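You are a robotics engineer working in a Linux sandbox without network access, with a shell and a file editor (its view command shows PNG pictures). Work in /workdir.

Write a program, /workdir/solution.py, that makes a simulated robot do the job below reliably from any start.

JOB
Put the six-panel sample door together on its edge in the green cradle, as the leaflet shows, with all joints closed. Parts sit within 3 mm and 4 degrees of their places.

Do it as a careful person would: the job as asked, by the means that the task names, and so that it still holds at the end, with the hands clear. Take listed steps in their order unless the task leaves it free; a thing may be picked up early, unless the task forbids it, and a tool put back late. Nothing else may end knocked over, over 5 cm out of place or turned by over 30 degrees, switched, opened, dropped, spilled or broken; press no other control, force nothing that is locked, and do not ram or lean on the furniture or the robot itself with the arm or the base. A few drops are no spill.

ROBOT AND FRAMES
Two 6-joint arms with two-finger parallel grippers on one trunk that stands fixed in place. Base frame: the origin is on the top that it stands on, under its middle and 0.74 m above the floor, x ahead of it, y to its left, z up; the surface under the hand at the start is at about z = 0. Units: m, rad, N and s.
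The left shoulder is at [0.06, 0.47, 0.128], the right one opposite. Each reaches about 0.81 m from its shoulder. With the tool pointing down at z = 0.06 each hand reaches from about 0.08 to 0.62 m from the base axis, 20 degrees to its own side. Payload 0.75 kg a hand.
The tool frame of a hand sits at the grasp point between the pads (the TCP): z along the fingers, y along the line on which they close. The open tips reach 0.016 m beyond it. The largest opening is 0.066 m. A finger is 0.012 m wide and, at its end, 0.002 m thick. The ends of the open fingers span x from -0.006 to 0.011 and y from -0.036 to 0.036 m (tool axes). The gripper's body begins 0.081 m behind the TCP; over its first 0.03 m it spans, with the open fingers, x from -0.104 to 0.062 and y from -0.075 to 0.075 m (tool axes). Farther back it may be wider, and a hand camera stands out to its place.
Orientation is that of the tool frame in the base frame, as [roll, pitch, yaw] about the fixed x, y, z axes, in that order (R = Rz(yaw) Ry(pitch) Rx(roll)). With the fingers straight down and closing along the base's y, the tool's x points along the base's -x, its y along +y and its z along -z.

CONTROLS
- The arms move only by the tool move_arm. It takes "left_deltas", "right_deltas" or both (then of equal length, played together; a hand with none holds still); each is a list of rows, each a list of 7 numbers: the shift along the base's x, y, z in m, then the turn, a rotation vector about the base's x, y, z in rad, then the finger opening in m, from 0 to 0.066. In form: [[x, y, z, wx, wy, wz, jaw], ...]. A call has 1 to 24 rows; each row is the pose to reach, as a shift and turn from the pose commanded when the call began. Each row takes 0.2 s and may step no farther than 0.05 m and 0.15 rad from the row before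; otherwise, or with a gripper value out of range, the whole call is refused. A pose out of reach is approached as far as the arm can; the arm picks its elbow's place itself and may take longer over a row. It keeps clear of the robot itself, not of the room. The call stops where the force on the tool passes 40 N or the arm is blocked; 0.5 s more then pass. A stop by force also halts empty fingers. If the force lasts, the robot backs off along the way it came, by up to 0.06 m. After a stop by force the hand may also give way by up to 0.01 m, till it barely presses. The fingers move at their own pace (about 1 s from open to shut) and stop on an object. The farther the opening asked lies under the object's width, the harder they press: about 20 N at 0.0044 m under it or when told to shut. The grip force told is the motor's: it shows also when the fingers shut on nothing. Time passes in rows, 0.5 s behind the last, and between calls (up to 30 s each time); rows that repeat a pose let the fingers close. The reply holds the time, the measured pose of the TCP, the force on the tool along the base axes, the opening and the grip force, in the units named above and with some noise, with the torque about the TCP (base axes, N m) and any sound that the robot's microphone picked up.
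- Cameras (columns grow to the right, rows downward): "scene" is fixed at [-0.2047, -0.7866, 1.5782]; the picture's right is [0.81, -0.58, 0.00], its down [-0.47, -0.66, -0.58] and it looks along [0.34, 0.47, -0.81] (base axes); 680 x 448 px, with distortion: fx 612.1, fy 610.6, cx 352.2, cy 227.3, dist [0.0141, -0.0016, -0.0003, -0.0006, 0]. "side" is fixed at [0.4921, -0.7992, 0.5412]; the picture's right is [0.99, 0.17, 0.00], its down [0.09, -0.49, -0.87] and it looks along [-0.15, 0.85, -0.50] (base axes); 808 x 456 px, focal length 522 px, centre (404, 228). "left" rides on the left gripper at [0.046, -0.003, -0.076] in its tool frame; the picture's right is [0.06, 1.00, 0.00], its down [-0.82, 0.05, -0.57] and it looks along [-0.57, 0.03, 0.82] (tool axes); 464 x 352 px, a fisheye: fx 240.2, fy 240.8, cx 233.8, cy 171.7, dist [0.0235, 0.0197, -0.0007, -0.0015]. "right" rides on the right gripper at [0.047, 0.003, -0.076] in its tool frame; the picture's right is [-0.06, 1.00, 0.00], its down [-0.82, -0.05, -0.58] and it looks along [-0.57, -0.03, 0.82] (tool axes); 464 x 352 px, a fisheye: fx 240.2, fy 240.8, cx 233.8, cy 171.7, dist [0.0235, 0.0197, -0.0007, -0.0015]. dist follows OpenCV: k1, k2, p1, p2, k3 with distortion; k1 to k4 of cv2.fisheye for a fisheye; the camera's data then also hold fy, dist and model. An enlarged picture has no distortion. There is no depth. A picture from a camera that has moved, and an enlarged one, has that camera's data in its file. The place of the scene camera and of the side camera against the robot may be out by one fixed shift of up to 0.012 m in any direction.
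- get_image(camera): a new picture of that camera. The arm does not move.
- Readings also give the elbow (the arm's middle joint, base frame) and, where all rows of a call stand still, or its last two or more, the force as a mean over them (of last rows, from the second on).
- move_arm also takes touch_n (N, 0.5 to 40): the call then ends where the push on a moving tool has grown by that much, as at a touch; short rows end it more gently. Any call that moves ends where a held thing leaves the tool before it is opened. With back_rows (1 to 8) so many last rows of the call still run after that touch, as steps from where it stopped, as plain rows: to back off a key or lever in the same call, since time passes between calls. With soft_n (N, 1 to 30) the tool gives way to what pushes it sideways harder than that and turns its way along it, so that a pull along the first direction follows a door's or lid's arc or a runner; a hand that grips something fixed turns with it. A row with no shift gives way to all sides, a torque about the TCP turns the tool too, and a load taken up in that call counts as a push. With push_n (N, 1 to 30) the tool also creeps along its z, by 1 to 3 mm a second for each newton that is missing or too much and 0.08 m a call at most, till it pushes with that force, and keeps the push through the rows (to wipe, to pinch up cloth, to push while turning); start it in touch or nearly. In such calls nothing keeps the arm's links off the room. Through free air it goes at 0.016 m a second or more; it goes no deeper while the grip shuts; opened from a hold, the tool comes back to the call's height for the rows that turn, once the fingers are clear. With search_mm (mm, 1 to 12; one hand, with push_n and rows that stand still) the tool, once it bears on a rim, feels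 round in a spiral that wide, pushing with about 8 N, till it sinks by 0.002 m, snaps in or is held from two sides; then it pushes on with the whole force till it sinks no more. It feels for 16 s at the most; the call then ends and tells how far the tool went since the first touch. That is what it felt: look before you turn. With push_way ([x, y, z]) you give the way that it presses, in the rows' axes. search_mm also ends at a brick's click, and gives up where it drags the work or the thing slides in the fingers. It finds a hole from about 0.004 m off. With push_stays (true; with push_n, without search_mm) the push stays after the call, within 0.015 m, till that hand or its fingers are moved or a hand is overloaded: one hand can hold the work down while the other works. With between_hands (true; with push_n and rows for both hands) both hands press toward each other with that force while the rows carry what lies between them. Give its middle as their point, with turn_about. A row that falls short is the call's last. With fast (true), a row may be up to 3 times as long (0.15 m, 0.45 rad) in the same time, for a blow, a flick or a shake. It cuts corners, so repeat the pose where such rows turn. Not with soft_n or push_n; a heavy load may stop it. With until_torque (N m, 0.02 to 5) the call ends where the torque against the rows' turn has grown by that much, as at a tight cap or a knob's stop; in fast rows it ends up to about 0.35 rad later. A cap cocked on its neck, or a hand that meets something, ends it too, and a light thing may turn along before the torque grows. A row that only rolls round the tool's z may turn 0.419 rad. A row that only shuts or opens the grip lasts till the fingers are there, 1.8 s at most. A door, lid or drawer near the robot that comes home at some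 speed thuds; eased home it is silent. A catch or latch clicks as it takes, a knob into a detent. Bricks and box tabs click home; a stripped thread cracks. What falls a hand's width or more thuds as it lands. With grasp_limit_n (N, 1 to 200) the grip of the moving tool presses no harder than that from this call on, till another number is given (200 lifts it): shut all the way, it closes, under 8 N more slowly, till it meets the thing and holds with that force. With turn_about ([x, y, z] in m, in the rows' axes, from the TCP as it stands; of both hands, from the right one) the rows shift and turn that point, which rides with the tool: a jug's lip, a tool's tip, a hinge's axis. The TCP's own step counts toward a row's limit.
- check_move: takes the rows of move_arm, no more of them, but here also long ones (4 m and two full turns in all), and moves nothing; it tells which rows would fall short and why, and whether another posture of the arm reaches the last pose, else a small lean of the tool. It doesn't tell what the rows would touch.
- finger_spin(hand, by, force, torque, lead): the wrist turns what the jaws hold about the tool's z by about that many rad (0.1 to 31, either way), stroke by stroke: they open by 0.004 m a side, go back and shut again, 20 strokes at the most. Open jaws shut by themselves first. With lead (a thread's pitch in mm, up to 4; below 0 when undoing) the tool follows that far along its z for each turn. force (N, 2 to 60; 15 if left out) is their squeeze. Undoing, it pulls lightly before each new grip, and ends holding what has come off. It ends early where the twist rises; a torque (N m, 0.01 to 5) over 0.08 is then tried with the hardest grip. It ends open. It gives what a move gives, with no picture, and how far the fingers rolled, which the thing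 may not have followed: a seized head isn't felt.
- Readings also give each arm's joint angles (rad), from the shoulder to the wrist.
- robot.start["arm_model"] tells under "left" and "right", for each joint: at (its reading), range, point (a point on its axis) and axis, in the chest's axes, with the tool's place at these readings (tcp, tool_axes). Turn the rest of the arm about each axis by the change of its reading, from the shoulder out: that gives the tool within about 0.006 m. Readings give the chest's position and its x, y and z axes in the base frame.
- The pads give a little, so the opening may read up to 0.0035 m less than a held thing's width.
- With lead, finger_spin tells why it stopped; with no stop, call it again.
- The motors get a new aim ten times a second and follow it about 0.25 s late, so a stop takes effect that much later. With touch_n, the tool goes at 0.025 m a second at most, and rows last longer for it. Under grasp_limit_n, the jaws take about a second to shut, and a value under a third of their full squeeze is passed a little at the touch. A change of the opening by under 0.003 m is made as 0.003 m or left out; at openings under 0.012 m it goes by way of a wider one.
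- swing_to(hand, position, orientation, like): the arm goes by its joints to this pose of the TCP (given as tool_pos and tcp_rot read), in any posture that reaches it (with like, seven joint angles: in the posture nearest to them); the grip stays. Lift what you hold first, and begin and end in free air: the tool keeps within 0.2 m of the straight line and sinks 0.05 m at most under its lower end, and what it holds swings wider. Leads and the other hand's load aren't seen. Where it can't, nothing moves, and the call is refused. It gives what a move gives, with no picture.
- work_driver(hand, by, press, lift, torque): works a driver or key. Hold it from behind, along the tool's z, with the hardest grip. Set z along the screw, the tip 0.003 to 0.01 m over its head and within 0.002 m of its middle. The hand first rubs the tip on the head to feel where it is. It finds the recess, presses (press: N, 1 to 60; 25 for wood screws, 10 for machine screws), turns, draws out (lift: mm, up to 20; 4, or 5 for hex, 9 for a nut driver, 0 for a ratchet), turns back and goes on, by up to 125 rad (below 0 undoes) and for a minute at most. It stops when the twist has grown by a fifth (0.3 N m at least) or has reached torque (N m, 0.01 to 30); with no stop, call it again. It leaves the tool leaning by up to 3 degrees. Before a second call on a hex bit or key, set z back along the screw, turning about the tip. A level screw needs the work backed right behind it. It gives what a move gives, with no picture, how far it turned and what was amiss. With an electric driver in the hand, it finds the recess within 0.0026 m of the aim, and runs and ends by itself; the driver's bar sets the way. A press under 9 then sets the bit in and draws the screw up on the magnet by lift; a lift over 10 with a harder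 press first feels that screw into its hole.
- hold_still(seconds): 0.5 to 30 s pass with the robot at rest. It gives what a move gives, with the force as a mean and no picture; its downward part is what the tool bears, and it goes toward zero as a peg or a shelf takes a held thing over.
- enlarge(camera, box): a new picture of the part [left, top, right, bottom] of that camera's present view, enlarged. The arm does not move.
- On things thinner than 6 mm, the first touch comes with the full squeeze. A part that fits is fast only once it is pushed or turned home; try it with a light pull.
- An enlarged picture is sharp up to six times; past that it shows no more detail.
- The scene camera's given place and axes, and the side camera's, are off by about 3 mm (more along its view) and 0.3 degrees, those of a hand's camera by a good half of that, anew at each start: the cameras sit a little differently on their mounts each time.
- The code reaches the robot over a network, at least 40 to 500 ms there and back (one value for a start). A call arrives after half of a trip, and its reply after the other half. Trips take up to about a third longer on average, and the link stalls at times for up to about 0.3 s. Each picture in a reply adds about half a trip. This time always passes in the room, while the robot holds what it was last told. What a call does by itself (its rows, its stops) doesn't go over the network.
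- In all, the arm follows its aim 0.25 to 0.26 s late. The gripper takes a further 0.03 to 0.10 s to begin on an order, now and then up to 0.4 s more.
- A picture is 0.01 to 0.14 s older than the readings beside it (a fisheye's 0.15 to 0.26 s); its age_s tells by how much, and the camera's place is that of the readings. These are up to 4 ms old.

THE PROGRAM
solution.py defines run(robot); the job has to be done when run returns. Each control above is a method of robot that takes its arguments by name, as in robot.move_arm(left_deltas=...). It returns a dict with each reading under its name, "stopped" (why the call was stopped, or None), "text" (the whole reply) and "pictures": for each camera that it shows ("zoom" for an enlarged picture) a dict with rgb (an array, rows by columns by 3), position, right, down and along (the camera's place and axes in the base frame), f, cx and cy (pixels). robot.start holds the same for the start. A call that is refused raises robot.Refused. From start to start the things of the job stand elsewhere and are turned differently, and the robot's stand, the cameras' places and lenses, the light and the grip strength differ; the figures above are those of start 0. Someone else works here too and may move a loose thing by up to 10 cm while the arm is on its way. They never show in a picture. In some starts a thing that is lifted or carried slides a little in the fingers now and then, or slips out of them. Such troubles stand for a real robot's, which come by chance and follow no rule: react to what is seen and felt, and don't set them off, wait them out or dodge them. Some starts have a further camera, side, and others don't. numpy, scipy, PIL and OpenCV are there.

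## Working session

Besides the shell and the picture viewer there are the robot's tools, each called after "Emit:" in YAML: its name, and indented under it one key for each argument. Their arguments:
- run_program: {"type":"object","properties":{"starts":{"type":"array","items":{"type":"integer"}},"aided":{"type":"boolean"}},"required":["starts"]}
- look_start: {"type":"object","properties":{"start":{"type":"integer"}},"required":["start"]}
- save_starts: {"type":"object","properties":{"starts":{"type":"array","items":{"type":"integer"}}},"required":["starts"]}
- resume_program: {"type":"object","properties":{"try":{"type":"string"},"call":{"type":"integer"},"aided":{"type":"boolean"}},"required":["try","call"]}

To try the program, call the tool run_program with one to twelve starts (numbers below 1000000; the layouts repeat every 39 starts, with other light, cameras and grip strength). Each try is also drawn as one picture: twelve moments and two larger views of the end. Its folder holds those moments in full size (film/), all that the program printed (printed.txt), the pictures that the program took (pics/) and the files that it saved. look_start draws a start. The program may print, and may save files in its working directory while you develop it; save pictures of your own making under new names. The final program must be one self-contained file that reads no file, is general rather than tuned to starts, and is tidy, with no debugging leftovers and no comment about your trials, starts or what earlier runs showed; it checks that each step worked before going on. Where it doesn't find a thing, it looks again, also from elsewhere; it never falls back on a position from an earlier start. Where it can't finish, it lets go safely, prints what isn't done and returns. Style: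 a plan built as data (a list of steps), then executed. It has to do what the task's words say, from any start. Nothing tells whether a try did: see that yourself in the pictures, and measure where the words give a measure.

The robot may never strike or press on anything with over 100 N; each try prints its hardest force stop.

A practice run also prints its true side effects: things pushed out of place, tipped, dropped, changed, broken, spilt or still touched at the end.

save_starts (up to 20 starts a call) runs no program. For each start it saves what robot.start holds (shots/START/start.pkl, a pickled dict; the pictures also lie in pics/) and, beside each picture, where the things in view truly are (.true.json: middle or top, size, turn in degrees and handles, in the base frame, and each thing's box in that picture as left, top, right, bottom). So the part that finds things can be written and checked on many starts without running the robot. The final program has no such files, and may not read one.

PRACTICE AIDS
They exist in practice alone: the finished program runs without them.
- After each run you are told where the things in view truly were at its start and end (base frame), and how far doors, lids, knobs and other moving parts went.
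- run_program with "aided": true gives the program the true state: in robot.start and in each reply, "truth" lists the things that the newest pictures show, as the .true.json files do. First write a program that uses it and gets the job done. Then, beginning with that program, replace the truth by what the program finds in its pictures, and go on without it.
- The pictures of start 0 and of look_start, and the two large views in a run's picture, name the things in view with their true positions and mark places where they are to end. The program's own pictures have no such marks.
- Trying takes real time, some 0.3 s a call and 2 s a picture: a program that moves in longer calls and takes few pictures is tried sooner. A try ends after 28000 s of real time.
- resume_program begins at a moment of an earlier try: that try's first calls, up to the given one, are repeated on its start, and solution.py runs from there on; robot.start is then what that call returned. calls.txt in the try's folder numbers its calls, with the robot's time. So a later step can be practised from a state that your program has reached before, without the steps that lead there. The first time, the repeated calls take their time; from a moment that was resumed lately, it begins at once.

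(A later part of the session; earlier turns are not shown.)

```bash
cd /workdir; cat src/00_head.py src/10_shapes.py src/30_edges.py
```

```text
"""Puts the six-panel sample door together on its edge in the green cradle.

The arms are soft and their readings are off by degrees, so everything is done by sight.
One Kalman filter (Belief) holds the errors of the arms and cameras and the pose of every
thing. Each picture updates it by fitting the things' edges. The leaflet's steps are data
(PLAN); for each of them a planner picks grips and hand-overs, and the result is checked.
"""
import copy
import functools
import itertools
from dataclasses import dataclass, replace

import cv2
import numpy as np
from scipy.sparse.csgraph import dijkstra
from scipy.spatial import ConvexHull
from scipy.spatial.transform import Rotation
from scipy.special import ndtr

MM = 1e-3
DEG = np.pi / 180
HANDS = ("left", "right")
EX, EY, EZ = np.eye(3)


class Trouble(Exception):
    """A step did not work out; the message says what was seen or felt."""


class NoWay(Trouble):
    """An arm cannot get to a posture without coming too near to something."""


class Lost(Trouble):
    """A part is not where it was believed to be."""

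    def __init__(self, part):
        super().__init__(f"a {part.kind} is not where it was")
        self.part = part


# ---------------------------------------------------------------- rigid motions

def unit(v):
    return v / (np.linalg.norm(v, axis=-1, keepdims=True) + 1e-12)


def skew(v):
    return np.array([[0, -v[2], v[1]], [v[2], 0, -v[0]], [-v[1], v[0], 0]])


def turn(vector):
    """The rotation matrix of a rotation vector."""
    angle = np.linalg.norm(vector)
    k = skew(np.asarray(vector) / (angle + 1e-15))
    return np.eye(3) + np.sin(angle) * k + (1 - np.cos(angle)) * k @ k


def turn_of(matrix):
    return Rotation.from_matrix(matrix[:3, :3]).as_rotvec()


def pose(place=(0, 0, 0), axes=np.eye(3)):
    result = np.eye(4)
    result[:3, :3], result[:3, 3] = axes, place
    return result


def spin(axis, degrees):
    return pose(axes=turn(np.asarray(axis) * degrees * DEG))


def inverse(frame):
    return pose(-frame[:3, :3].T @ frame[:3, 3], frame[:3, :3].T)


def carry(frame, points):
    return np.asarray(points) @ frame[:3, :3].T + frame[:3, 3]


def nudge(six):
    """The pose of a small shift and turn."""
    return pose(six[:3], turn(six[3:]))


def shifted(frame, by):
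    return pose(frame[:3, 3] + by, frame[:3, :3])


def gap(goal, now):
    """The shift and the turn (base axes) that take one pose to another."""
    return np.r_[goal[:3, 3] - now[:3, 3], turn_of(goal[:3, :3] @ now[:3, :3].T)]


def moved(frame, six):
    return pose(frame[:3, 3] + six[:3], turn(six[3:]) @ frame[:3, :3])


def adjoint(frame):
    """Maps a twist (shift, turn) in a frame's own axes to one about the base origin."""
    axes = frame[:3, :3]
    result = np.zeros((6, 6))
    result[:3, :3] = result[3:, 3:] = axes
    result[:3, 3:] = skew(frame[:3, 3]) @ axes
    return result


def spread(shift_mm, turn_deg):
    """Six standard deviations, from mm and degrees."""
    return np.r_[np.broadcast_to(shift_mm, 3) * MM, np.broadcast_to(turn_deg, 3) * DEG]


# ---------------------------------------------------------------- shapes
# A part's own axes are those it has in the door: x along the stiles, y through, z up.

TABLE, OAK, WALNUT, GREEN, STEEL, PAPER, ROBOT, ROOM = range(8)


class Boxes:
    """Boxes that stand for bodies when paths are checked. The frames may have a leading axis of postures."""

    def __init__(self, frames, half):
        self.frames, self.half = frames, half

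    @staticmethod
    def around(pieces):
        low, high = (np.array([end(piece, axis=0) for piece in pieces]) * MM for end in (np.min, np.max))
        return Boxes(np.array([pose(middle) for middle in (low + high) / 2]), (high - low) / 2)

    @staticmethod
    def join(groups):
        return Boxes(np.concatenate([group.frames for group in groups], axis=-3),
                     np.vstack([group.half for group in groups]))

    def at(self, frames):
        return Boxes(frames[..., None, :, :] @ self.frames, self.half)

    def clearance(self, others, most=0.04):
        """For each posture, a lower bound of the distance from the other boxes (separating axes)."""
        frames = self.frames.reshape(-1, len(self.half), 4, 4)
        axes_b = others.frames[:, :3, :3]
        middles = np.tensordot(frames[..., :3, 3], axes_b, (2, 1)) - (others.frames[:, None, :3, 3] @ axes_b)[:, 0]
        outside = np.maximum(np.abs(middles) - others.half, 0)
        k, a, b = np.nonzero((outside ** 2).sum(-1) < (most + np.linalg.norm(self.half, axis=1)[:, None]) ** 2)
        own = frames[k, a, :3, :3].transpose(0, 2, 1) @ axes_b[b]
        crossed = unit(np.cross(own[:, :, None], np.eye(3)).reshape(-1, 9, 3) + 1e-6)
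        axes = np.concatenate([np.broadcast_to(np.eye(3), own.shape), own, crossed], axis=1)
        apart = (np.abs(axes @ middles[k, a, b, :, None]) - np.abs(axes) @ others.half[b, :, None]
                 - np.abs(axes @ own.transpose(0, 2, 1)) @ self.half[a, :, None]).max((1, 2), initial=-1)
        result = np.full(len(frames), most)
        np.minimum.at(result, k, apart)
        return result


class Shape:
    """A union of convex pieces, each given by its corners in mm."""

    def __init__(self, pieces, material, boxes=None):
        self.boxes = boxes or Boxes.around(pieces)
        self.pieces = [np.asarray(piece, float) * MM for piece in pieces]
        materials = np.broadcast_to(material, len(pieces))
        planes, edges, sides = [], [], []
        for corners in self.pieces:
            faces = ConvexHull(corners).equations
            faces = faces[np.unique(np.round(faces, 5) + 0.0, axis=0, return_index=True)[1]]
            on_face = np.abs(corners @ faces[:, :3].T + faces[:, 3]) < 1e-6
            for a, b in itertools.combinations(range(len(corners)), 2):
                shared = np.flatnonzero(on_face[a] & on_face[b])
                if len(shared) > 1:
                    edges.append(corners[[a, b]])
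                    sides.append(faces[shared[:2]])
            planes.append(faces)
        counts = [len(faces) for faces in planes]
        self.first = np.cumsum([0] + counts[:-1])
        self.piece_of = np.repeat(np.arange(len(counts)), counts)
        self.material = materials[self.piece_of]
        self.planes, self.edges, self.sides = np.vstack(planes), np.array(edges), np.array(sides)
        every = np.vstack(self.pieces)
        self.low, self.high = every.min(0), every.max(0)
        self.corners = np.array(list(itertools.product(*zip(self.low, self.high))))
        self.weight = 6700 * sum(ConvexHull(corners).volume for corners in self.pieces)     # N, if it is of wood

    def cast(self, origin, rays):
        """How far each ray goes before it hits the shape, and the plane that it hits."""
        depth, plane = np.full(len(rays), np.inf), np.zeros(len(rays), int)
        a, b = (self.low - origin) / (rays + 1e-12), (self.high - origin) / (rays + 1e-12)
        near = np.flatnonzero(np.maximum(np.minimum(a, b).max(1), 0) < np.maximum(a, b).min(1))
        if len(near):
            slope = self.planes[:, :3] @ rays[near].T + 1e-12
            t = -(self.planes[:, :3] @ origin + self.planes[:, 3])[:, None] / slope
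            entries = np.where(slope < 0, t, -np.inf)
            enter = np.maximum.reduceat(entries, self.first)
            leave = np.minimum.reduceat(np.where(slope > 0, t, np.inf), self.first)
            enter[(enter > leave) | (enter < 0)] = np.inf
            piece = enter.argmin(0)
            depth[near] = enter.min(0)
            plane[near] = np.where(self.piece_of[:, None] == piece, entries, -np.inf).argmax(0)
        return depth, plane


def block(x, y, z):
    """A box from three ranges; a single number stands for minus to plus that."""
    return np.array(list(itertools.product(*[(-r, r) if np.isscalar(r) else r for r in (x, y, z)])), float)


def chamfered(x, y, z, bevel):
    outer = block(x, y, z)
    inward = np.sign(outer.mean(0) - outer) * bevel
    return np.vstack([outer + inward * (1 - axis) for axis in np.eye(3)])


def mirrored(pieces, *axes):
    for axis in axes:
        pieces = pieces + [piece * (1 - 2 * axis) for piece in pieces]
    return pieces


HALF_THICK, HALF_GROOVE, GROOVE_DEPTH, HALF_TENON = 10, 3.4, 7.5, 3.0
SHOULDER, RAIL_END = 63, 83
END_RAIL_X, MIDDLE_RAIL_X, BAY_X = 182, 44, 112
CRADLE_FLOOR = 12


def cheeks(x, z):
    """The two boards on either side of a groove."""
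    return mirrored([block(x, (HALF_GROOVE, HALF_THICK), z)], EY)


def stile_shape():
    floor, deep = 16 - GROOVE_DEPTH, -6
    marks = [MIDDLE_RAIL_X - 9.5, MIDDLE_RAIL_X + 9.5, END_RAIL_X - 11.5, END_RAIL_X + 11.5, 200]
    half = [block(span, HALF_GROOVE, (-16, top))
            for span, top in zip(zip(marks, marks[1:]), (deep, floor, deep, 16))]
    return Shape(cheeks(200, 16) + [block(marks[0], HALF_GROOVE, (-16, floor))] + mirrored(half, EX), OAK,
                 Boxes.around([block(200, HALF_THICK, 16)]))


def rail_shape(half_width, half_tenon, grooves):
    """A rail with one groove has it on its +x side."""
    core = half_width - GROOVE_DEPTH
    body = block((-core if grooves == 2 else -half_width, core), HALF_GROOVE, SHOULDER)
    tenon = chamfered(half_tenon, HALF_TENON, (SHOULDER - 2, RAIL_END), 1.8)
    return Shape(cheeks(half_width, SHOULDER) + [body] + mirrored([tenon], EZ), OAK,
                 Boxes.around([block(half_width, HALF_THICK, SHOULDER), block(half_tenon, HALF_TENON, RAIL_END)]))


def muntin_shape(half_length):
    stub = chamfered((half_length - 2, half_length + 6.5), HALF_TENON, 5.3, 1.8)
    body = block(half_length, HALF_GROOVE, 12 - GROOVE_DEPTH)
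    return Shape(cheeks(half_length, 12) + [body] + mirrored([stub], EX), OAK,
                 Boxes.around([block(half_length, HALF_THICK, 12), block(half_length + 6.5, HALF_TENON, 5.3)]))


def panel_shape(half_length):
    field = np.vstack([block(half_length - 8.5, 3, 23.5), block(half_length - 18, 7, 14.2)])
    return Shape([chamfered(half_length, 3, 32.1, 1.1), field], WALNUT)


def cradle_shape():
    floor = CRADLE_FLOOR
    cheek = [(x, y, z) for x in (119.7, 179.7)
             for y, z in ((10.3, floor), (10.3, 27), (12.8, 33.2), (22, 33.2), (28.3, floor))]
    stop = [(x, y, z) for y in (-20, 20)
            for x, z in ((200.3, floor), (200.3, 24), (203.3, 30.2), (214.6, 30.2), (214.6, floor))]
    screw = [(197.7 + 4.5 * np.cos(a), 27 + 4.5 * np.sin(a), z) for a in np.arange(8) * np.pi / 4 for z in (floor, 15)]
    green = [block(214.6, 35, (0, floor))] + mirrored([np.array(cheek)], EX, EY) + mirrored([np.array(stop)], EX)
    return Shape(green + mirrored([np.array(screw)], EX, EY), [GREEN] * len(green) + [STEEL] * 4, Boxes.around(green))


SLOTS = (-48, 0, 48)


def rest_shape():
    ribs = [block(68, (slot + side * 3.4, slot + side * 12.3), (10, 19)) for slot in SLOTS for side in (-1, 1)]
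    return Shape([block(68, 68, (0, 10))] + ribs, OAK, Boxes.around([block(68, 68, (0, 19))]))


def leaflet_shape():
    tent = [(x, y, z) for x in (-210, 210) for y, z in ((-97, 0), (97, 0), (97, 265), (88, 265))]
    sheet = Boxes.around([block(210, (0, 60), (0, 325))]).at(pose([0, -0.097, 0]) @ spin(EX, -35))
    return Shape([tent], PAPER, Boxes.join([sheet, Boxes.around([block(210, (20, 97), (0, 165))])]))


SHAPES = {
    "stile": stile_shape(), "end rail": rail_shape(18, 11, 1), "middle rail": rail_shape(16, 9, 2),
    "long muntin": muntin_shape(51.4), "short muntin": muntin_shape(27.4),
    "large panel": panel_shape(58.5), "small panel": panel_shape(34.5),
    "cradle": cradle_shape(), "rest": rest_shape(), "leaflet": leaflet_shape(),
}

# The hand in tool axes. A finger's inner face is at y = 0; it is a V of two legs on a root.
FINGER = Shape([
    np.vstack([block((-6, 11), (-1, 4), (17,)), block((-9, 14), (-1, 10), (2,))]),
    np.vstack([block((-9, 2), (-1, 10), (2,)), block((-30, -18), (-1, 26), (-56,))]),
    np.vstack([block((2, 14), (-1, 10), (2,)), block((23, 36), (-1, 26), (-56,))]),
    block((-30, 36), (-1, 27), (-83, -50))], ROBOT,
    Boxes.around([block((-6, 11), (0, 4), (10, 16)), block((-8, 13), (0, 8), (0, 10)),
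                  block((-13, 18), (0, 12), (-14, 0)), block((-18, 23), (0, 16), (-28, -14)),
                  block((-23, 29), (0, 20), (-42, -28)), block((-29, 35), (0, 25), (-83, -42))]))
PALM = Shape([block((-22, 28), 75, (-111, -81)), block((-28, 28), 35, (-215, -111)),
              block((-104, -24), 26, (-150, -95))], ROBOT)
PAD = np.array([2.5, 0, 8]) * MM        # the middle of the pads
LENS = Shape([block((36, 62), 15, (-96, -71))], ROBOT)
# The arm's links from the shoulder, with the arm stretched upward.
UPPER_ARM = Shape([block((-25, 25), 25, (110, 270)), block((-25, 95), 50, (265, 335))], ROBOT)
FOREARM = Shape([block((35, 85), 50, (290, 360)), block((28, 92), 32, (360, 610))], ROBOT)
FOOT = Boxes.around([block(110, 110, (-128, -116)), block((-190, 75), 75, (-116, -50)), block(45, 55, (-50, 25))])
STAND = Boxes.around([block(2000, 2000, (-200, 0)), block((-200, 45), 50, (0, 700))])      # table and camera post
WALLS = Boxes.around([block((0, 200), 2000, (0, 1000)), block(2000, (0, 200), (0, 1000))])  # about their corner


def finger_frames(opening):
    return pose([0, opening / 2, 0]), pose([0, -opening / 2, 0], np.diag([1.0, -1.0, 1.0]))


def hand_boxes(opening):
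    return Boxes.join([PALM.boxes, LENS.boxes] + [FINGER.boxes.at(frame) for frame in finger_frames(opening)])


# ---------------------------------------------------------------- edges in pictures

# Rough colours; only the differences between them are used.
COLOURS = np.log([(130, 125, 135), (185, 130, 70), (105, 62, 45), (75, 115, 90),
                  (45, 42, 45), (215, 205, 208), (45, 43, 46), (90, 90, 90)])
COLOUR_METRIC = np.eye(3) - 0.9 / 3     # brightness counts little: shadows change it
TABLE_TOP = 1.6 * MM                    # the table hides this much of what lies on it
TABLE_CORNER = (-0.08, -0.7)            # its free corner; plain walls stand at the opposite one


class Picture:
    """An enlarged picture, which has no distortion."""

    def __init__(self, hand, data):
        self.hand = hand
        self.f, self.centre = data["f"], np.array([data["cx"], data["cy"]]) - 0.5
        self.rgb = cv2.GaussianBlur(data["rgb"].astype(np.float32), (0, 0), 0.8) + 4
        self.size = np.array(self.rgb.shape[1::-1])

    def project(self, local):
        return self.centre + self.f * local[..., :2] / local[..., 2:]

    def rays(self, pixels):
        return np.c_[(pixels - self.centre) / self.f, np.ones(len(pixels))]

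    def colours(self, pixels):
        """The colours at a two-dimensional array of pixels; NaN outside the picture."""
        return cv2.remap(self.rgb, pixels.astype(np.float32), None, cv2.INTER_LINEAR,
                         borderMode=cv2.BORDER_CONSTANT, borderValue=(np.nan,) * 3)


def camera_frame(data):
    axes = Rotation.from_matrix(np.array([data["right"], data["down"], data["along"]]).T)
    return pose(data["position"], axes.as_matrix())


def lens_pixels(data, local):
    """Where points in a camera's axes lie in its plain, distorted picture."""
    radius = np.hypot(local[:, 0], local[:, 1]) + 1e-9
    angle = np.minimum(np.arctan2(radius, local[:, 2]), 1.3)
    if data.get("model") == "fisheye":
        reach = angle * (1 + sum(k * angle ** (2 * i + 2) for i, k in enumerate(data["dist"])))
    else:
        reach = np.tan(angle)
    return np.array([data["cx"], data["cy"]]) + data["f"] * local[:, :2] * (reach / radius)[:, None]


def cast_scene(bodies, origin, rays):
    """For each ray the depth, body, material and normal of what it hits, the table or the room if nothing else."""
    depth = np.where(rays[:, 2] < -1e-6, (TABLE_TOP - origin[2]) / np.minimum(rays[:, 2], -1e-6), 9.0)
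    beyond = (origin[:2] + np.minimum(depth, 1)[:, None] * rays[:, :2] < TABLE_CORNER).any(1)
    owner, material, normal = np.full(len(rays), -1), np.where(beyond, ROOM, TABLE), np.tile(EZ, (len(rays), 1))
    for index, (shape, frame) in enumerate(bodies):
        far, plane = shape.cast(carry(inverse(frame), origin), rays @ frame[:3, :3])
        hit = far < depth
        depth[hit], owner[hit], material[hit] = far[hit], index, shape.material[plane[hit]]
        normal[hit] = shape.planes[plane[hit], :3] @ frame[:3, :3].T
    return depth, owner, material, normal


def edge_points(picture, camera, shape, frame, spacing):
    """Points (camera axes) along the edges that face the camera, their way in the picture, and their edge."""
    eye = carry(inverse(frame), camera[:3, 3])
    which = np.flatnonzero((shape.sides[..., :3] @ eye + shape.sides[..., 3] > 0).any(1))
    ends = carry(inverse(camera), np.maximum(carry(frame, shape.edges[which]), [-9, -9, TABLE_TOP]))
    low, high = (3 - picture.centre) / picture.f, (picture.size - 4 - picture.centre) / picture.f
    walls = np.array([[1, 0, -low[0]], [0, 1, -low[1]], [-1, 0, high[0]], [0, -1, high[1]], [0, 0, 1]])
    a, b = np.moveaxis(ends @ walls.T - [0, 0, 0, 0, 0.03], 1, 0)
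    cut = a / (a - b + 1e-15)
    t0, t1 = np.where(a < 0, np.where(b > a, cut, 2), 0).max(1), np.where(b < 0, np.where(b < a, cut, -1), 1).min(1)
    keep = t0 < t1
    start, step = ends[keep, 0], ends[keep, 1] - ends[keep, 0]
    first, last = start + t0[keep, None] * step, start + t1[keep, None] * step
    run = picture.project(last) - picture.project(first)
    count = (np.linalg.norm(run, axis=1) / spacing + 0.3).astype(int)
    edge = np.repeat(np.arange(len(count)), count)
    share = ((np.arange(len(edge)) - (np.cumsum(count) - count)[edge] + 0.5) / count[edge])[:, None]
    near, far = (1 - share) / first[edge, 2:], share / last[edge, 2:]
    return (near * first[edge] + far * last[edge]) / (near + far), unit(run)[edge], which[keep][edge]


class Edges:
    """Points on the edges that a camera should see of some bodies, and what it does see near them."""

    def __init__(self, picture, camera, bodies, wanted, spacing=9):
        found = [edge_points(picture, camera, *bodies[i], spacing) for i in wanted]
        local, along, edge = (np.concatenate(column) for column in zip(*found))
        body = np.repeat(wanted, [len(points) for points, _, _ in found])
        pixel, across, depth = picture.project(local), along @ [[0, 1], [-1, 0]], local[:, 2]

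        def beside(chosen, pixels):
            aside = np.vstack([pixel[chosen] - pixels * across[chosen], pixel[chosen] + pixels * across[chosen]])
            hits = cast_scene(bodies, camera[:3, 3], picture.rays(aside) @ camera[:3, :3].T)
            return [np.array(np.split(column, 2)) for column in hits]

        far, owner, material, normal = beside(slice(None), 1.2)
        slack = 0.5 * MM + 5 * depth / picture.f
        mixed = (material[0] != material[1]) & (material != ROOM).all(0)
        crease = ((normal[0] * normal[1]).sum(1) < 0.6) | (np.abs(far[0] - far[1]) > 2 * slack)
        keep = ((far > depth - slack).all(0) & ((owner == body) & (far < depth + slack)).any(0)
                & (material != ROBOT).all(0) & (mixed | crease))
        _, _, outer_material, outer_normal = beside(keep, 4.5)      # an edge close to another is no use
        alone = ((outer_normal * normal[:, keep]).sum(2) > 0.6).all(0) | mixed[keep]
        keep[keep] = alone & (outer_material == material[:, keep]).all(0)
        self.picture, self.body, self.edge = picture, body[keep], (body * 1000 + edge)[keep]
        self.pixel, self.along, self.across = pixel[keep], along[keep], across[keep]
        self.depth, self.mixed, self.material = depth[keep], mixed[keep], material[:, keep]
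        self.points = carry(camera, local[keep])
        slant = (self.across * local[keep, :2]).sum(1) / self.depth
        gain = np.c_[self.across, -slant] * (picture.f / self.depth)[:, None] @ camera[:3, :3].T
        self.rows = np.c_[gain, np.cross(self.points, gain)]    # pixels across the edge per twist

    def seek(self, reach, most=6):
        """Notes the likeliest steps of colour within reach pixels across each edge point."""
        half = int(reach.max()) + 4
        offsets = np.arange(-half, half + 1)
        line = self.pixel[:, None] + offsets[:, None] * self.across[:, None]
        profile = np.mean([self.picture.colours(line + t * self.along[:, None]) for t in (-3, -1, 1, 3)], axis=0)
        level = (profile[:, :-6] + profile[:, 6:] + profile[:, 3:-3]) / 3
        step = np.nan_to_num((profile[:, 4:-2] - profile[:, 2:-4]) / level) * 1.6
        expected = COLOURS[self.material[1]] - COLOURS[self.material[0]]
        expected = expected @ COLOUR_METRIC / ((expected @ COLOUR_METRIC * expected).sum(1, keepdims=True) + 1e-9)
        shade = np.abs(step.mean(2))
        tint = np.linalg.norm(step - step.mean(2, keepdims=True), axis=2)
        response = np.where(self.mixed[:, None], (step * expected[:, None]).sum(2) / 0.5,
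                            np.maximum(shade - 0.8 * tint, 0.3 * shade) / 0.12)
        before, here, after = response[:, :-2], response[:, 1:-1], response[:, 2:]
        place = offsets[4:-4] + (before - after) / (2 * np.minimum(before - 2 * here + after, -1e-6))
        contrast = np.nan_to_num(np.tanh(np.log(profile[:, 7:-1].mean(2) / profile[:, 1:-7].mean(2))))
        place += contrast * np.where(self.mixed, 0.37 + self.picture.f / 1250, 0.2)[:, None]    # bright sides swell
        strength = np.where((here >= before) & (here > after) & (np.abs(place) < reach[:, None] + 1), here, 0)
        best = np.argsort(-strength * np.exp(-(offsets[4:-4] / reach[:, None]) ** 2), axis=1)[:, :most]
        strength = np.clip((np.take_along_axis(strength, best, 1) - 0.2) / 0.8, 0, 1)
        self.strength = strength * np.where(self.mixed, 1, 0.4)[:, None]
        self.place = np.where(strength > 0, np.take_along_axis(place, best, 1), 0)
        self.blur = np.hypot(0.7, 0.12 * MM * self.picture.f / self.depth)

    def matches(self, shift, width):
        """How well each noted step agrees with the edges shifted by so many pixels."""
        return self.strength * np.exp(-0.5 * ((self.place - shift[..., None]) / width[:, None]) ** 2)

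    def score(self, shift, width):
        return 0.25 * np.log1p(self.matches(shift, width).sum(-1) / 0.08).sum(-1)


def guess_widely(edges, gain, offset, random, count=400, keep=5):
    """Likely values of u ~ N(0, 1) where the edges shift by offset + gain @ u, from a particle filter."""
    u, weight = np.zeros((count, gain.shape[1])), np.ones(count)
    cov = np.eye(gain.shape[1])
    merit = edges.strength.max(1) ** 2 / (0.3 + edges.strength.sum(1))
    for _ in range(60):
        doubt = (gain @ cov * gain).sum(1)
        choice = merit * np.log1p(doubt / edges.blur ** 2) * (doubt > 2 * edges.blur ** 2)
        if choice.sum() < 1e-6:
            break
        i = random.choice(len(choice), p=choice / choice.sum())
        merit[i] = 0
        variance = doubt[i] + edges.blur[i] ** 2
        misses = edges.place[i] - (offset[i] + u @ gain[i])[:, None]
        odds = np.c_[edges.strength[i] * np.exp(-0.5 * misses ** 2 / variance) / np.sqrt(variance),
                     np.full(count, 0.1 / max(np.sqrt(variance), 5))].cumsum(1)
        misses = np.c_[misses, random.normal(size=count) * np.sqrt(variance)]
        picked = (odds < random.random((count, 1)) * odds[:, -1:]).sum(1)
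        kalman = cov @ gain[i] / variance
        u += misses[np.arange(count), picked][:, None] * kalman
        cov -= np.outer(kalman, kalman) * variance
        weight *= odds[:, -1] / odds[:, -1].mean()
        if weight.sum() ** 2 < 0.3 * count * (weight ** 2).sum():
            u, weight = u[random.choice(count, count, p=weight / weight.sum())], np.ones(count)
    u = np.unique(u, axis=0)
    scores = edges.score(offset + u @ gain.T, 2 * edges.blur) - 0.5 * (u ** 2).sum(1)
    return u[np.argsort(-scores)[:keep]]


def settle(edges, gain, offset, u, widths, use=True):
    """Refines u on the nearest steps. Also gives the information won and how well each point matched."""
    _, edge = np.unique(edges.edge, return_inverse=True)
    for width in widths:
        match = edges.matches(offset + gain @ u, edges.blur * width)
        share = match / (match.sum(1, keepdims=True) + 0.05)
        matched = share.sum(1)
        aim = (share * edges.place).sum(1) / (matched + 1e-9)
        crowd = np.maximum(1, np.bincount(edge, matched)[edge] / 3)     # points of one edge err together
        weight = use * matched / crowd / (edges.blur * np.sqrt(width)) ** 2
        information = np.eye(len(u)) + gain.T * weight @ gain
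        u = np.linalg.solve(information, gain.T @ (weight * (aim - offset)))
    return u, information, matched
```

```bash
cd /workdir; cat src/40_belief.py
```

```text
# ---------------------------------------------------------------- what is believed

class Thing:
    """Its frame is in the base frame or, while a hand holds it, in that hand's tool frame."""

    def __init__(self, kind, frame, rows):
        self.kind, self.shape, self.frame, self.rows = kind, SHAPES[kind], frame, rows
        self.holder = None
        self.place = None       # its place in the door, once it is there
        self.groove_seen = False
        self.support = 1.0      # the share of its edges that the last good view of it showed


class Belief:
    """A Kalman filter over the errors of both arms and the poses of all things.

    An arm has 24 errors: of its joints, its foot, its camera's mount, and a wobble of the tool that
    is forgotten as the arm moves on. A thing's error is a small shift and turn in its own axes.
    """
    OFFSETS, FOOT, WOBBLE, MOUNT = range(4)
    PRIOR = np.array([np.array([1.5, 0.8, 0.8, 3.5, 2.0, 1.5]) * DEG, spread(4, 0.4),
                      spread(0.6, 0.15), spread(2, 0.2)])
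    NOISE = spread(0.1, 0.04)       # of one reading

    def __init__(self, start):
        self.chain = {hand: Chain(start, hand) for hand in HANDS}
        self.errors = np.zeros((len(HANDS), 4, 6))
        self.cov = np.diag(np.tile(self.PRIOR.ravel(), len(HANDS)) ** 2)
        self.things, self.angles, self.opening = [], {}, {}
        self.corner = np.array([0.74, 0.58, 0])     # of the walls; the nearest it can be, until it is seen
        self.random = np.random.default_rng(0)
        self.mount = {hand: inverse(read_tool(start, hand)) @ camera_frame(start["pictures"][hand]) for hand in HANDS}
        for hand in HANDS:
            self.angles[hand] = self.chain[hand].solve(read_tool(start, hand))[0]
            self.opening[hand] = start[hand + "_gripper_width"]

    # -- the arms

    @staticmethod
    def rows(hand, group):
        first = 24 * HANDS.index(hand) + 6 * group
        return slice(first, first + 6)

    def error(self, hand, group):
        return self.errors[HANDS.index(hand), group]

    def foot(self, hand):
        shoulder = pose(self.chain[hand].shoulder)
        return shoulder @ nudge(self.error(hand, self.FOOT)) @ inverse(shoulder)

    def links(self, hand, angles=None):
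        """Where the upper arm, the forearm and the tool truly are at these readings."""
        angles = self.angles[hand] if angles is None else angles
        upper, fore, tool = self.chain[hand].links(angles + self.error(hand, self.OFFSETS))
        foot = self.foot(hand)
        return foot @ upper, foot @ fore, foot @ tool @ nudge(self.error(hand, self.WOBBLE))

    def tool(self, hand, angles=None):
        return self.links(hand, angles)[2]

    def lens(self, hand):
        return self.mount[hand] @ nudge(self.error(hand, self.MOUNT))

    def camera(self, hand):
        return self.tool(hand) @ self.lens(hand)

    def solve(self, hand, tools, reserve=0.0):
        """The readings at which the tool truly has these poses, and the strain of those postures."""
        chain = self.chain[hand]
        angles, spare = chain.solve(inverse(self.foot(hand)) @ tools @ inverse(nudge(self.error(hand, self.WOBBLE))))
        angles = angles - self.error(hand, self.OFFSETS)
        return angles, chain.strain(angles, spare, reserve)

    def tool_gain(self, hand):
        """The tool's twist about the base origin for each error."""
        chain, gain = self.chain[hand], np.zeros((6, len(self.cov)))
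        gain[:, self.rows(hand, self.OFFSETS)] = chain.twists(self.angles[hand] + self.error(hand, self.OFFSETS))
        gain[:, self.rows(hand, self.FOOT)] = adjoint(pose(chain.shoulder))
        gain[:, self.rows(hand, self.WOBBLE)] = adjoint(self.tool(hand))
        return gain

    def camera_gain(self, hand):
        gain = self.tool_gain(hand)
        gain[:, self.rows(hand, self.MOUNT)] = adjoint(self.camera(hand))
        return gain

    def note_tool(self, hand, read):
        """Takes in a new reading of the tool's pose."""
        angles = self.chain[hand].solve(read)[0]
        kept = np.exp(-np.linalg.norm(angles - self.angles[hand]) / 0.6)
        rows = self.rows(hand, self.WOBBLE)
        self.error(hand, self.WOBBLE)[:] *= kept
        self.cov[rows] *= kept
        self.cov[:, rows] *= kept
        self.loosen(rows, np.hypot(self.PRIOR[self.WOBBLE] * np.sqrt(1 - kept ** 2), self.NOISE))
        self.angles[hand] = angles

    def set_arms(self, angles, opening):
        for hand in HANDS:
            self.note_tool(hand, self.chain[hand].tool(angles[hand]))
        self.opening = dict(opening)

    def robot_bodies(self, hand, own_view):
        upper, fore, tool = self.links(hand)
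        fingers = [(FINGER, tool @ frame) for frame in finger_frames(self.opening[hand])]
        return fingers + [(PALM, tool), (UPPER_ARM, upper), (FOREARM, fore)] + ([] if own_view else [(LENS, tool)])

    # -- the things

    def add(self, kind, frame, doubt):
        thing = Thing(kind, frame, slice(len(self.cov), len(self.cov) + 6))
        self.cov = np.pad(self.cov, (0, 6))
        self.things.append(thing)
        self.loosen_thing(thing, doubt)
        return thing

    def remove(self, thing):
        self.cov = np.delete(np.delete(self.cov, thing.rows, 0), thing.rows, 1)
        self.things.remove(thing)
        for index, other in enumerate(self.things):
            first = self.errors.size + 6 * index
            other.rows = slice(first, first + 6)

    def frame(self, thing):
        return self.tool(thing.holder) @ thing.frame if thing.holder else thing.frame

    def gain(self, thing):
        gain = self.tool_gain(thing.holder) if thing.holder else np.zeros((6, len(self.cov)))
        gain[:, thing.rows] = adjoint(self.frame(thing))
        return gain

    def held_by(self, hand):
        return next((thing for thing in self.things if thing.holder == hand), None)

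    def hand_to(self, thing, holder):
        """From now on the thing goes with this hand, or stays where it is if there is none."""
        frame, gain = self.frame(thing), self.gain(thing)
        change = np.eye(len(self.cov))
        change[thing.rows] = adjoint(inverse(frame)) @ (gain - self.tool_gain(holder) if holder else gain)
        self.cov = change @ self.cov @ change.T
        thing.holder, thing.frame = holder, inverse(self.tool(holder)) @ frame if holder else frame

    def turn_over(self, thing, half_turn):
        change = np.eye(len(self.cov))
        change[thing.rows, thing.rows] = adjoint(inverse(half_turn))
        self.cov = change @ self.cov @ change.T
        thing.frame = thing.frame @ half_turn

    def loosen(self, rows, doubt):
        self.cov[rows, rows] += np.diag(doubt ** 2)

    def loosen_thing(self, thing, doubt, about=None):
        """The thing may have moved by this much in the axes of a frame: the base's at its middle, if none is given."""
        frame = self.frame(thing)
        gain = adjoint(inverse(frame) @ (pose(frame[:3, 3]) if about is None else about)) * doubt
        self.cov[thing.rows, thing.rows] += gain @ gain.T

    def apply(self, change):
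        self.errors = self.errors + change[:self.errors.size].reshape(self.errors.shape)
        for thing in self.things:
            thing.frame = thing.frame @ nudge(change[thing.rows])

    def measure(self, gain, miss, doubt):
        """Takes in that gain @ errors = miss, to within doubt."""
        kalman = self.cov @ gain.T @ np.linalg.inv(gain @ self.cov @ gain.T + np.diag(doubt ** 2))
        self.apply(kalman @ miss)
        self.cov = self.cov - kalman @ gain @ self.cov

    def put(self, thing, base, place, doubt):
        """Whatever was known of a thing, it now has this place on another, to within doubt."""
        change = np.eye(len(self.cov))
        thing.frame = base.frame @ place
        change[thing.rows] = adjoint(inverse(thing.frame)) @ self.gain(base)
        self.cov = change @ self.cov @ change.T
        self.loosen(thing.rows, doubt)

    def tie(self, thing, base, place, doubt):
        """Takes in that a thing has this place on another, to within doubt."""
        gain = adjoint(inverse(thing.frame)) @ (self.gain(thing) - self.gain(base))
        self.measure(gain, gap(inverse(thing.frame) @ base.frame @ place, np.eye(4)), doubt)

    def note_grasp(self, thing, hand):
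        """The thing now goes with this hand, square between its pads."""
        self.hand_to(thing, hand)
        pads = self.tool(hand) @ pose(PAD)
        self.loosen_thing(thing, spread((0.8, 2, 0.8), (3, 1.5, 3)), pads)
        held = inverse(pose(PAD)) @ thing.frame
        normal = max(np.r_[held[:3, :3].T, -held[:3, :3].T], key=lambda axis: axis[1])
        lean = np.cross(normal, EY)
        gain = adjoint(inverse(pads)) @ (self.gain(thing) - self.tool_gain(hand))
        self.measure(gain[[1, 3, 5]], np.array([-held[:3, 3] @ normal, lean[0], lean[2]]), spread(0.5, 1)[[1, 3, 5]])

    def loosen_grip(self, thing, slide, swing):
        """A held thing may have slid by so many mm and swung by so many degrees between the pads."""
        self.loosen_thing(thing, spread((slide, 0.2, slide), (0.35, swing, 0.35)), self.tool(thing.holder) @ pose(PAD))

    def copy(self):
        twin = copy.copy(self)
        twin.errors, twin.cov, twin.things = self.errors.copy(), self.cov.copy(), list(map(copy.copy, self.things))
        twin.angles, twin.opening = dict(self.angles), dict(self.opening)
        return twin

    # -- pictures

    def bodies(self, viewer):
        robot = [body for hand in HANDS for body in self.robot_bodies(hand, hand == viewer)]
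        return [(thing.shape, self.frame(thing)) for thing in self.things] + robot

    def edges(self, picture, root, wanted):
        """The edges that a picture should show, and by how many pixels each error in root's columns shifts them."""
        edges = Edges(picture, self.camera(picture.hand), self.bodies(picture.hand), wanted)
        gain, eye = np.zeros((len(edges.body), root.shape[1])), self.camera_gain(picture.hand)
        for index in np.unique(edges.body):
            chosen = edges.body == index
            gain[chosen] = edges.rows[chosen] @ ((self.gain(self.things[index]) - eye) @ root)
        return edges, gain

    def fit(self, picture, wanted):
        """The errors that fit a picture best, their covariance, the fit's score and each thing's support."""
        root = np.linalg.cholesky(self.cov + 1e-13 * np.eye(len(self.cov)))
        u, left_out = np.zeros(len(root)), []
        for attempt in range(3):
            trial = self.copy()
            trial.apply(root @ u)
            edges, gain = trial.edges(picture, root, wanted)
            if len(gain) < 8:
                return None
            offset, doubt, before = -gain @ u, np.linalg.norm(gain, axis=1), gain @ u
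            edges.seek(np.clip(3 * doubt, 6, 110 if attempt == 0 else 12))
            starts = [u]
            if attempt == 0 and np.percentile(doubt / edges.blur, 90) > 2:
                sizes, ways = np.linalg.eigh(gain.T @ gain)
                ways = ways[:, sizes > 1]
                starts += list(guess_widely(edges, gain @ ways, offset, self.random) @ ways.T)
            use = ~np.isin(edges.body, left_out)
            fits = [settle(edges, gain, offset, start, (4, 3, 2, 1.5, 1.5), use) for start in starts]
            scores = [edges.score(offset + gain @ fit[0], 1.5 * edges.blur) - 0.5 * fit[0] @ fit[0] for fit in fits]
            u, information, matched = fits[int(np.argmax(scores))]
            support = {index: matched[chosen].mean() for index in np.unique(edges.body)
                       if (chosen := edges.mixed & (edges.body == index)).sum() >= 10}
            poor = [index for index, share in support.items() if share < 0.35]
            if poor == left_out and np.abs(gain @ u - before).max() < 3:
                break
            left_out = poor
        return Fit(root @ u, root @ np.linalg.solve(information, root.T), max(scores), support, edges, matched)

    def see(self, picture):
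        """Takes in a picture. Gives the support of each thing that it should show well."""
        fit = self.fit(picture, range(len(self.things))) if self.things else None
        if fit is None:
            return {}
        if max(fit.support.values(), default=0) > 0.45:
            self.apply(fit.change)
            self.cov = fit.cov
        for index, share in fit.support.items():
            self.things[index].support = share
        return {self.things[index]: share for index, share in fit.support.items()}


@dataclass
class Fit:
    change: np.ndarray
    cov: np.ndarray
    score: float
    support: dict
    edges: Edges
    matched: np.ndarray


def read_tool(reply, hand):
    return pose(reply[hand + "_tool_pos"], Rotation.from_euler("xyz", reply[hand + "_tcp_rot"]).as_matrix())
```

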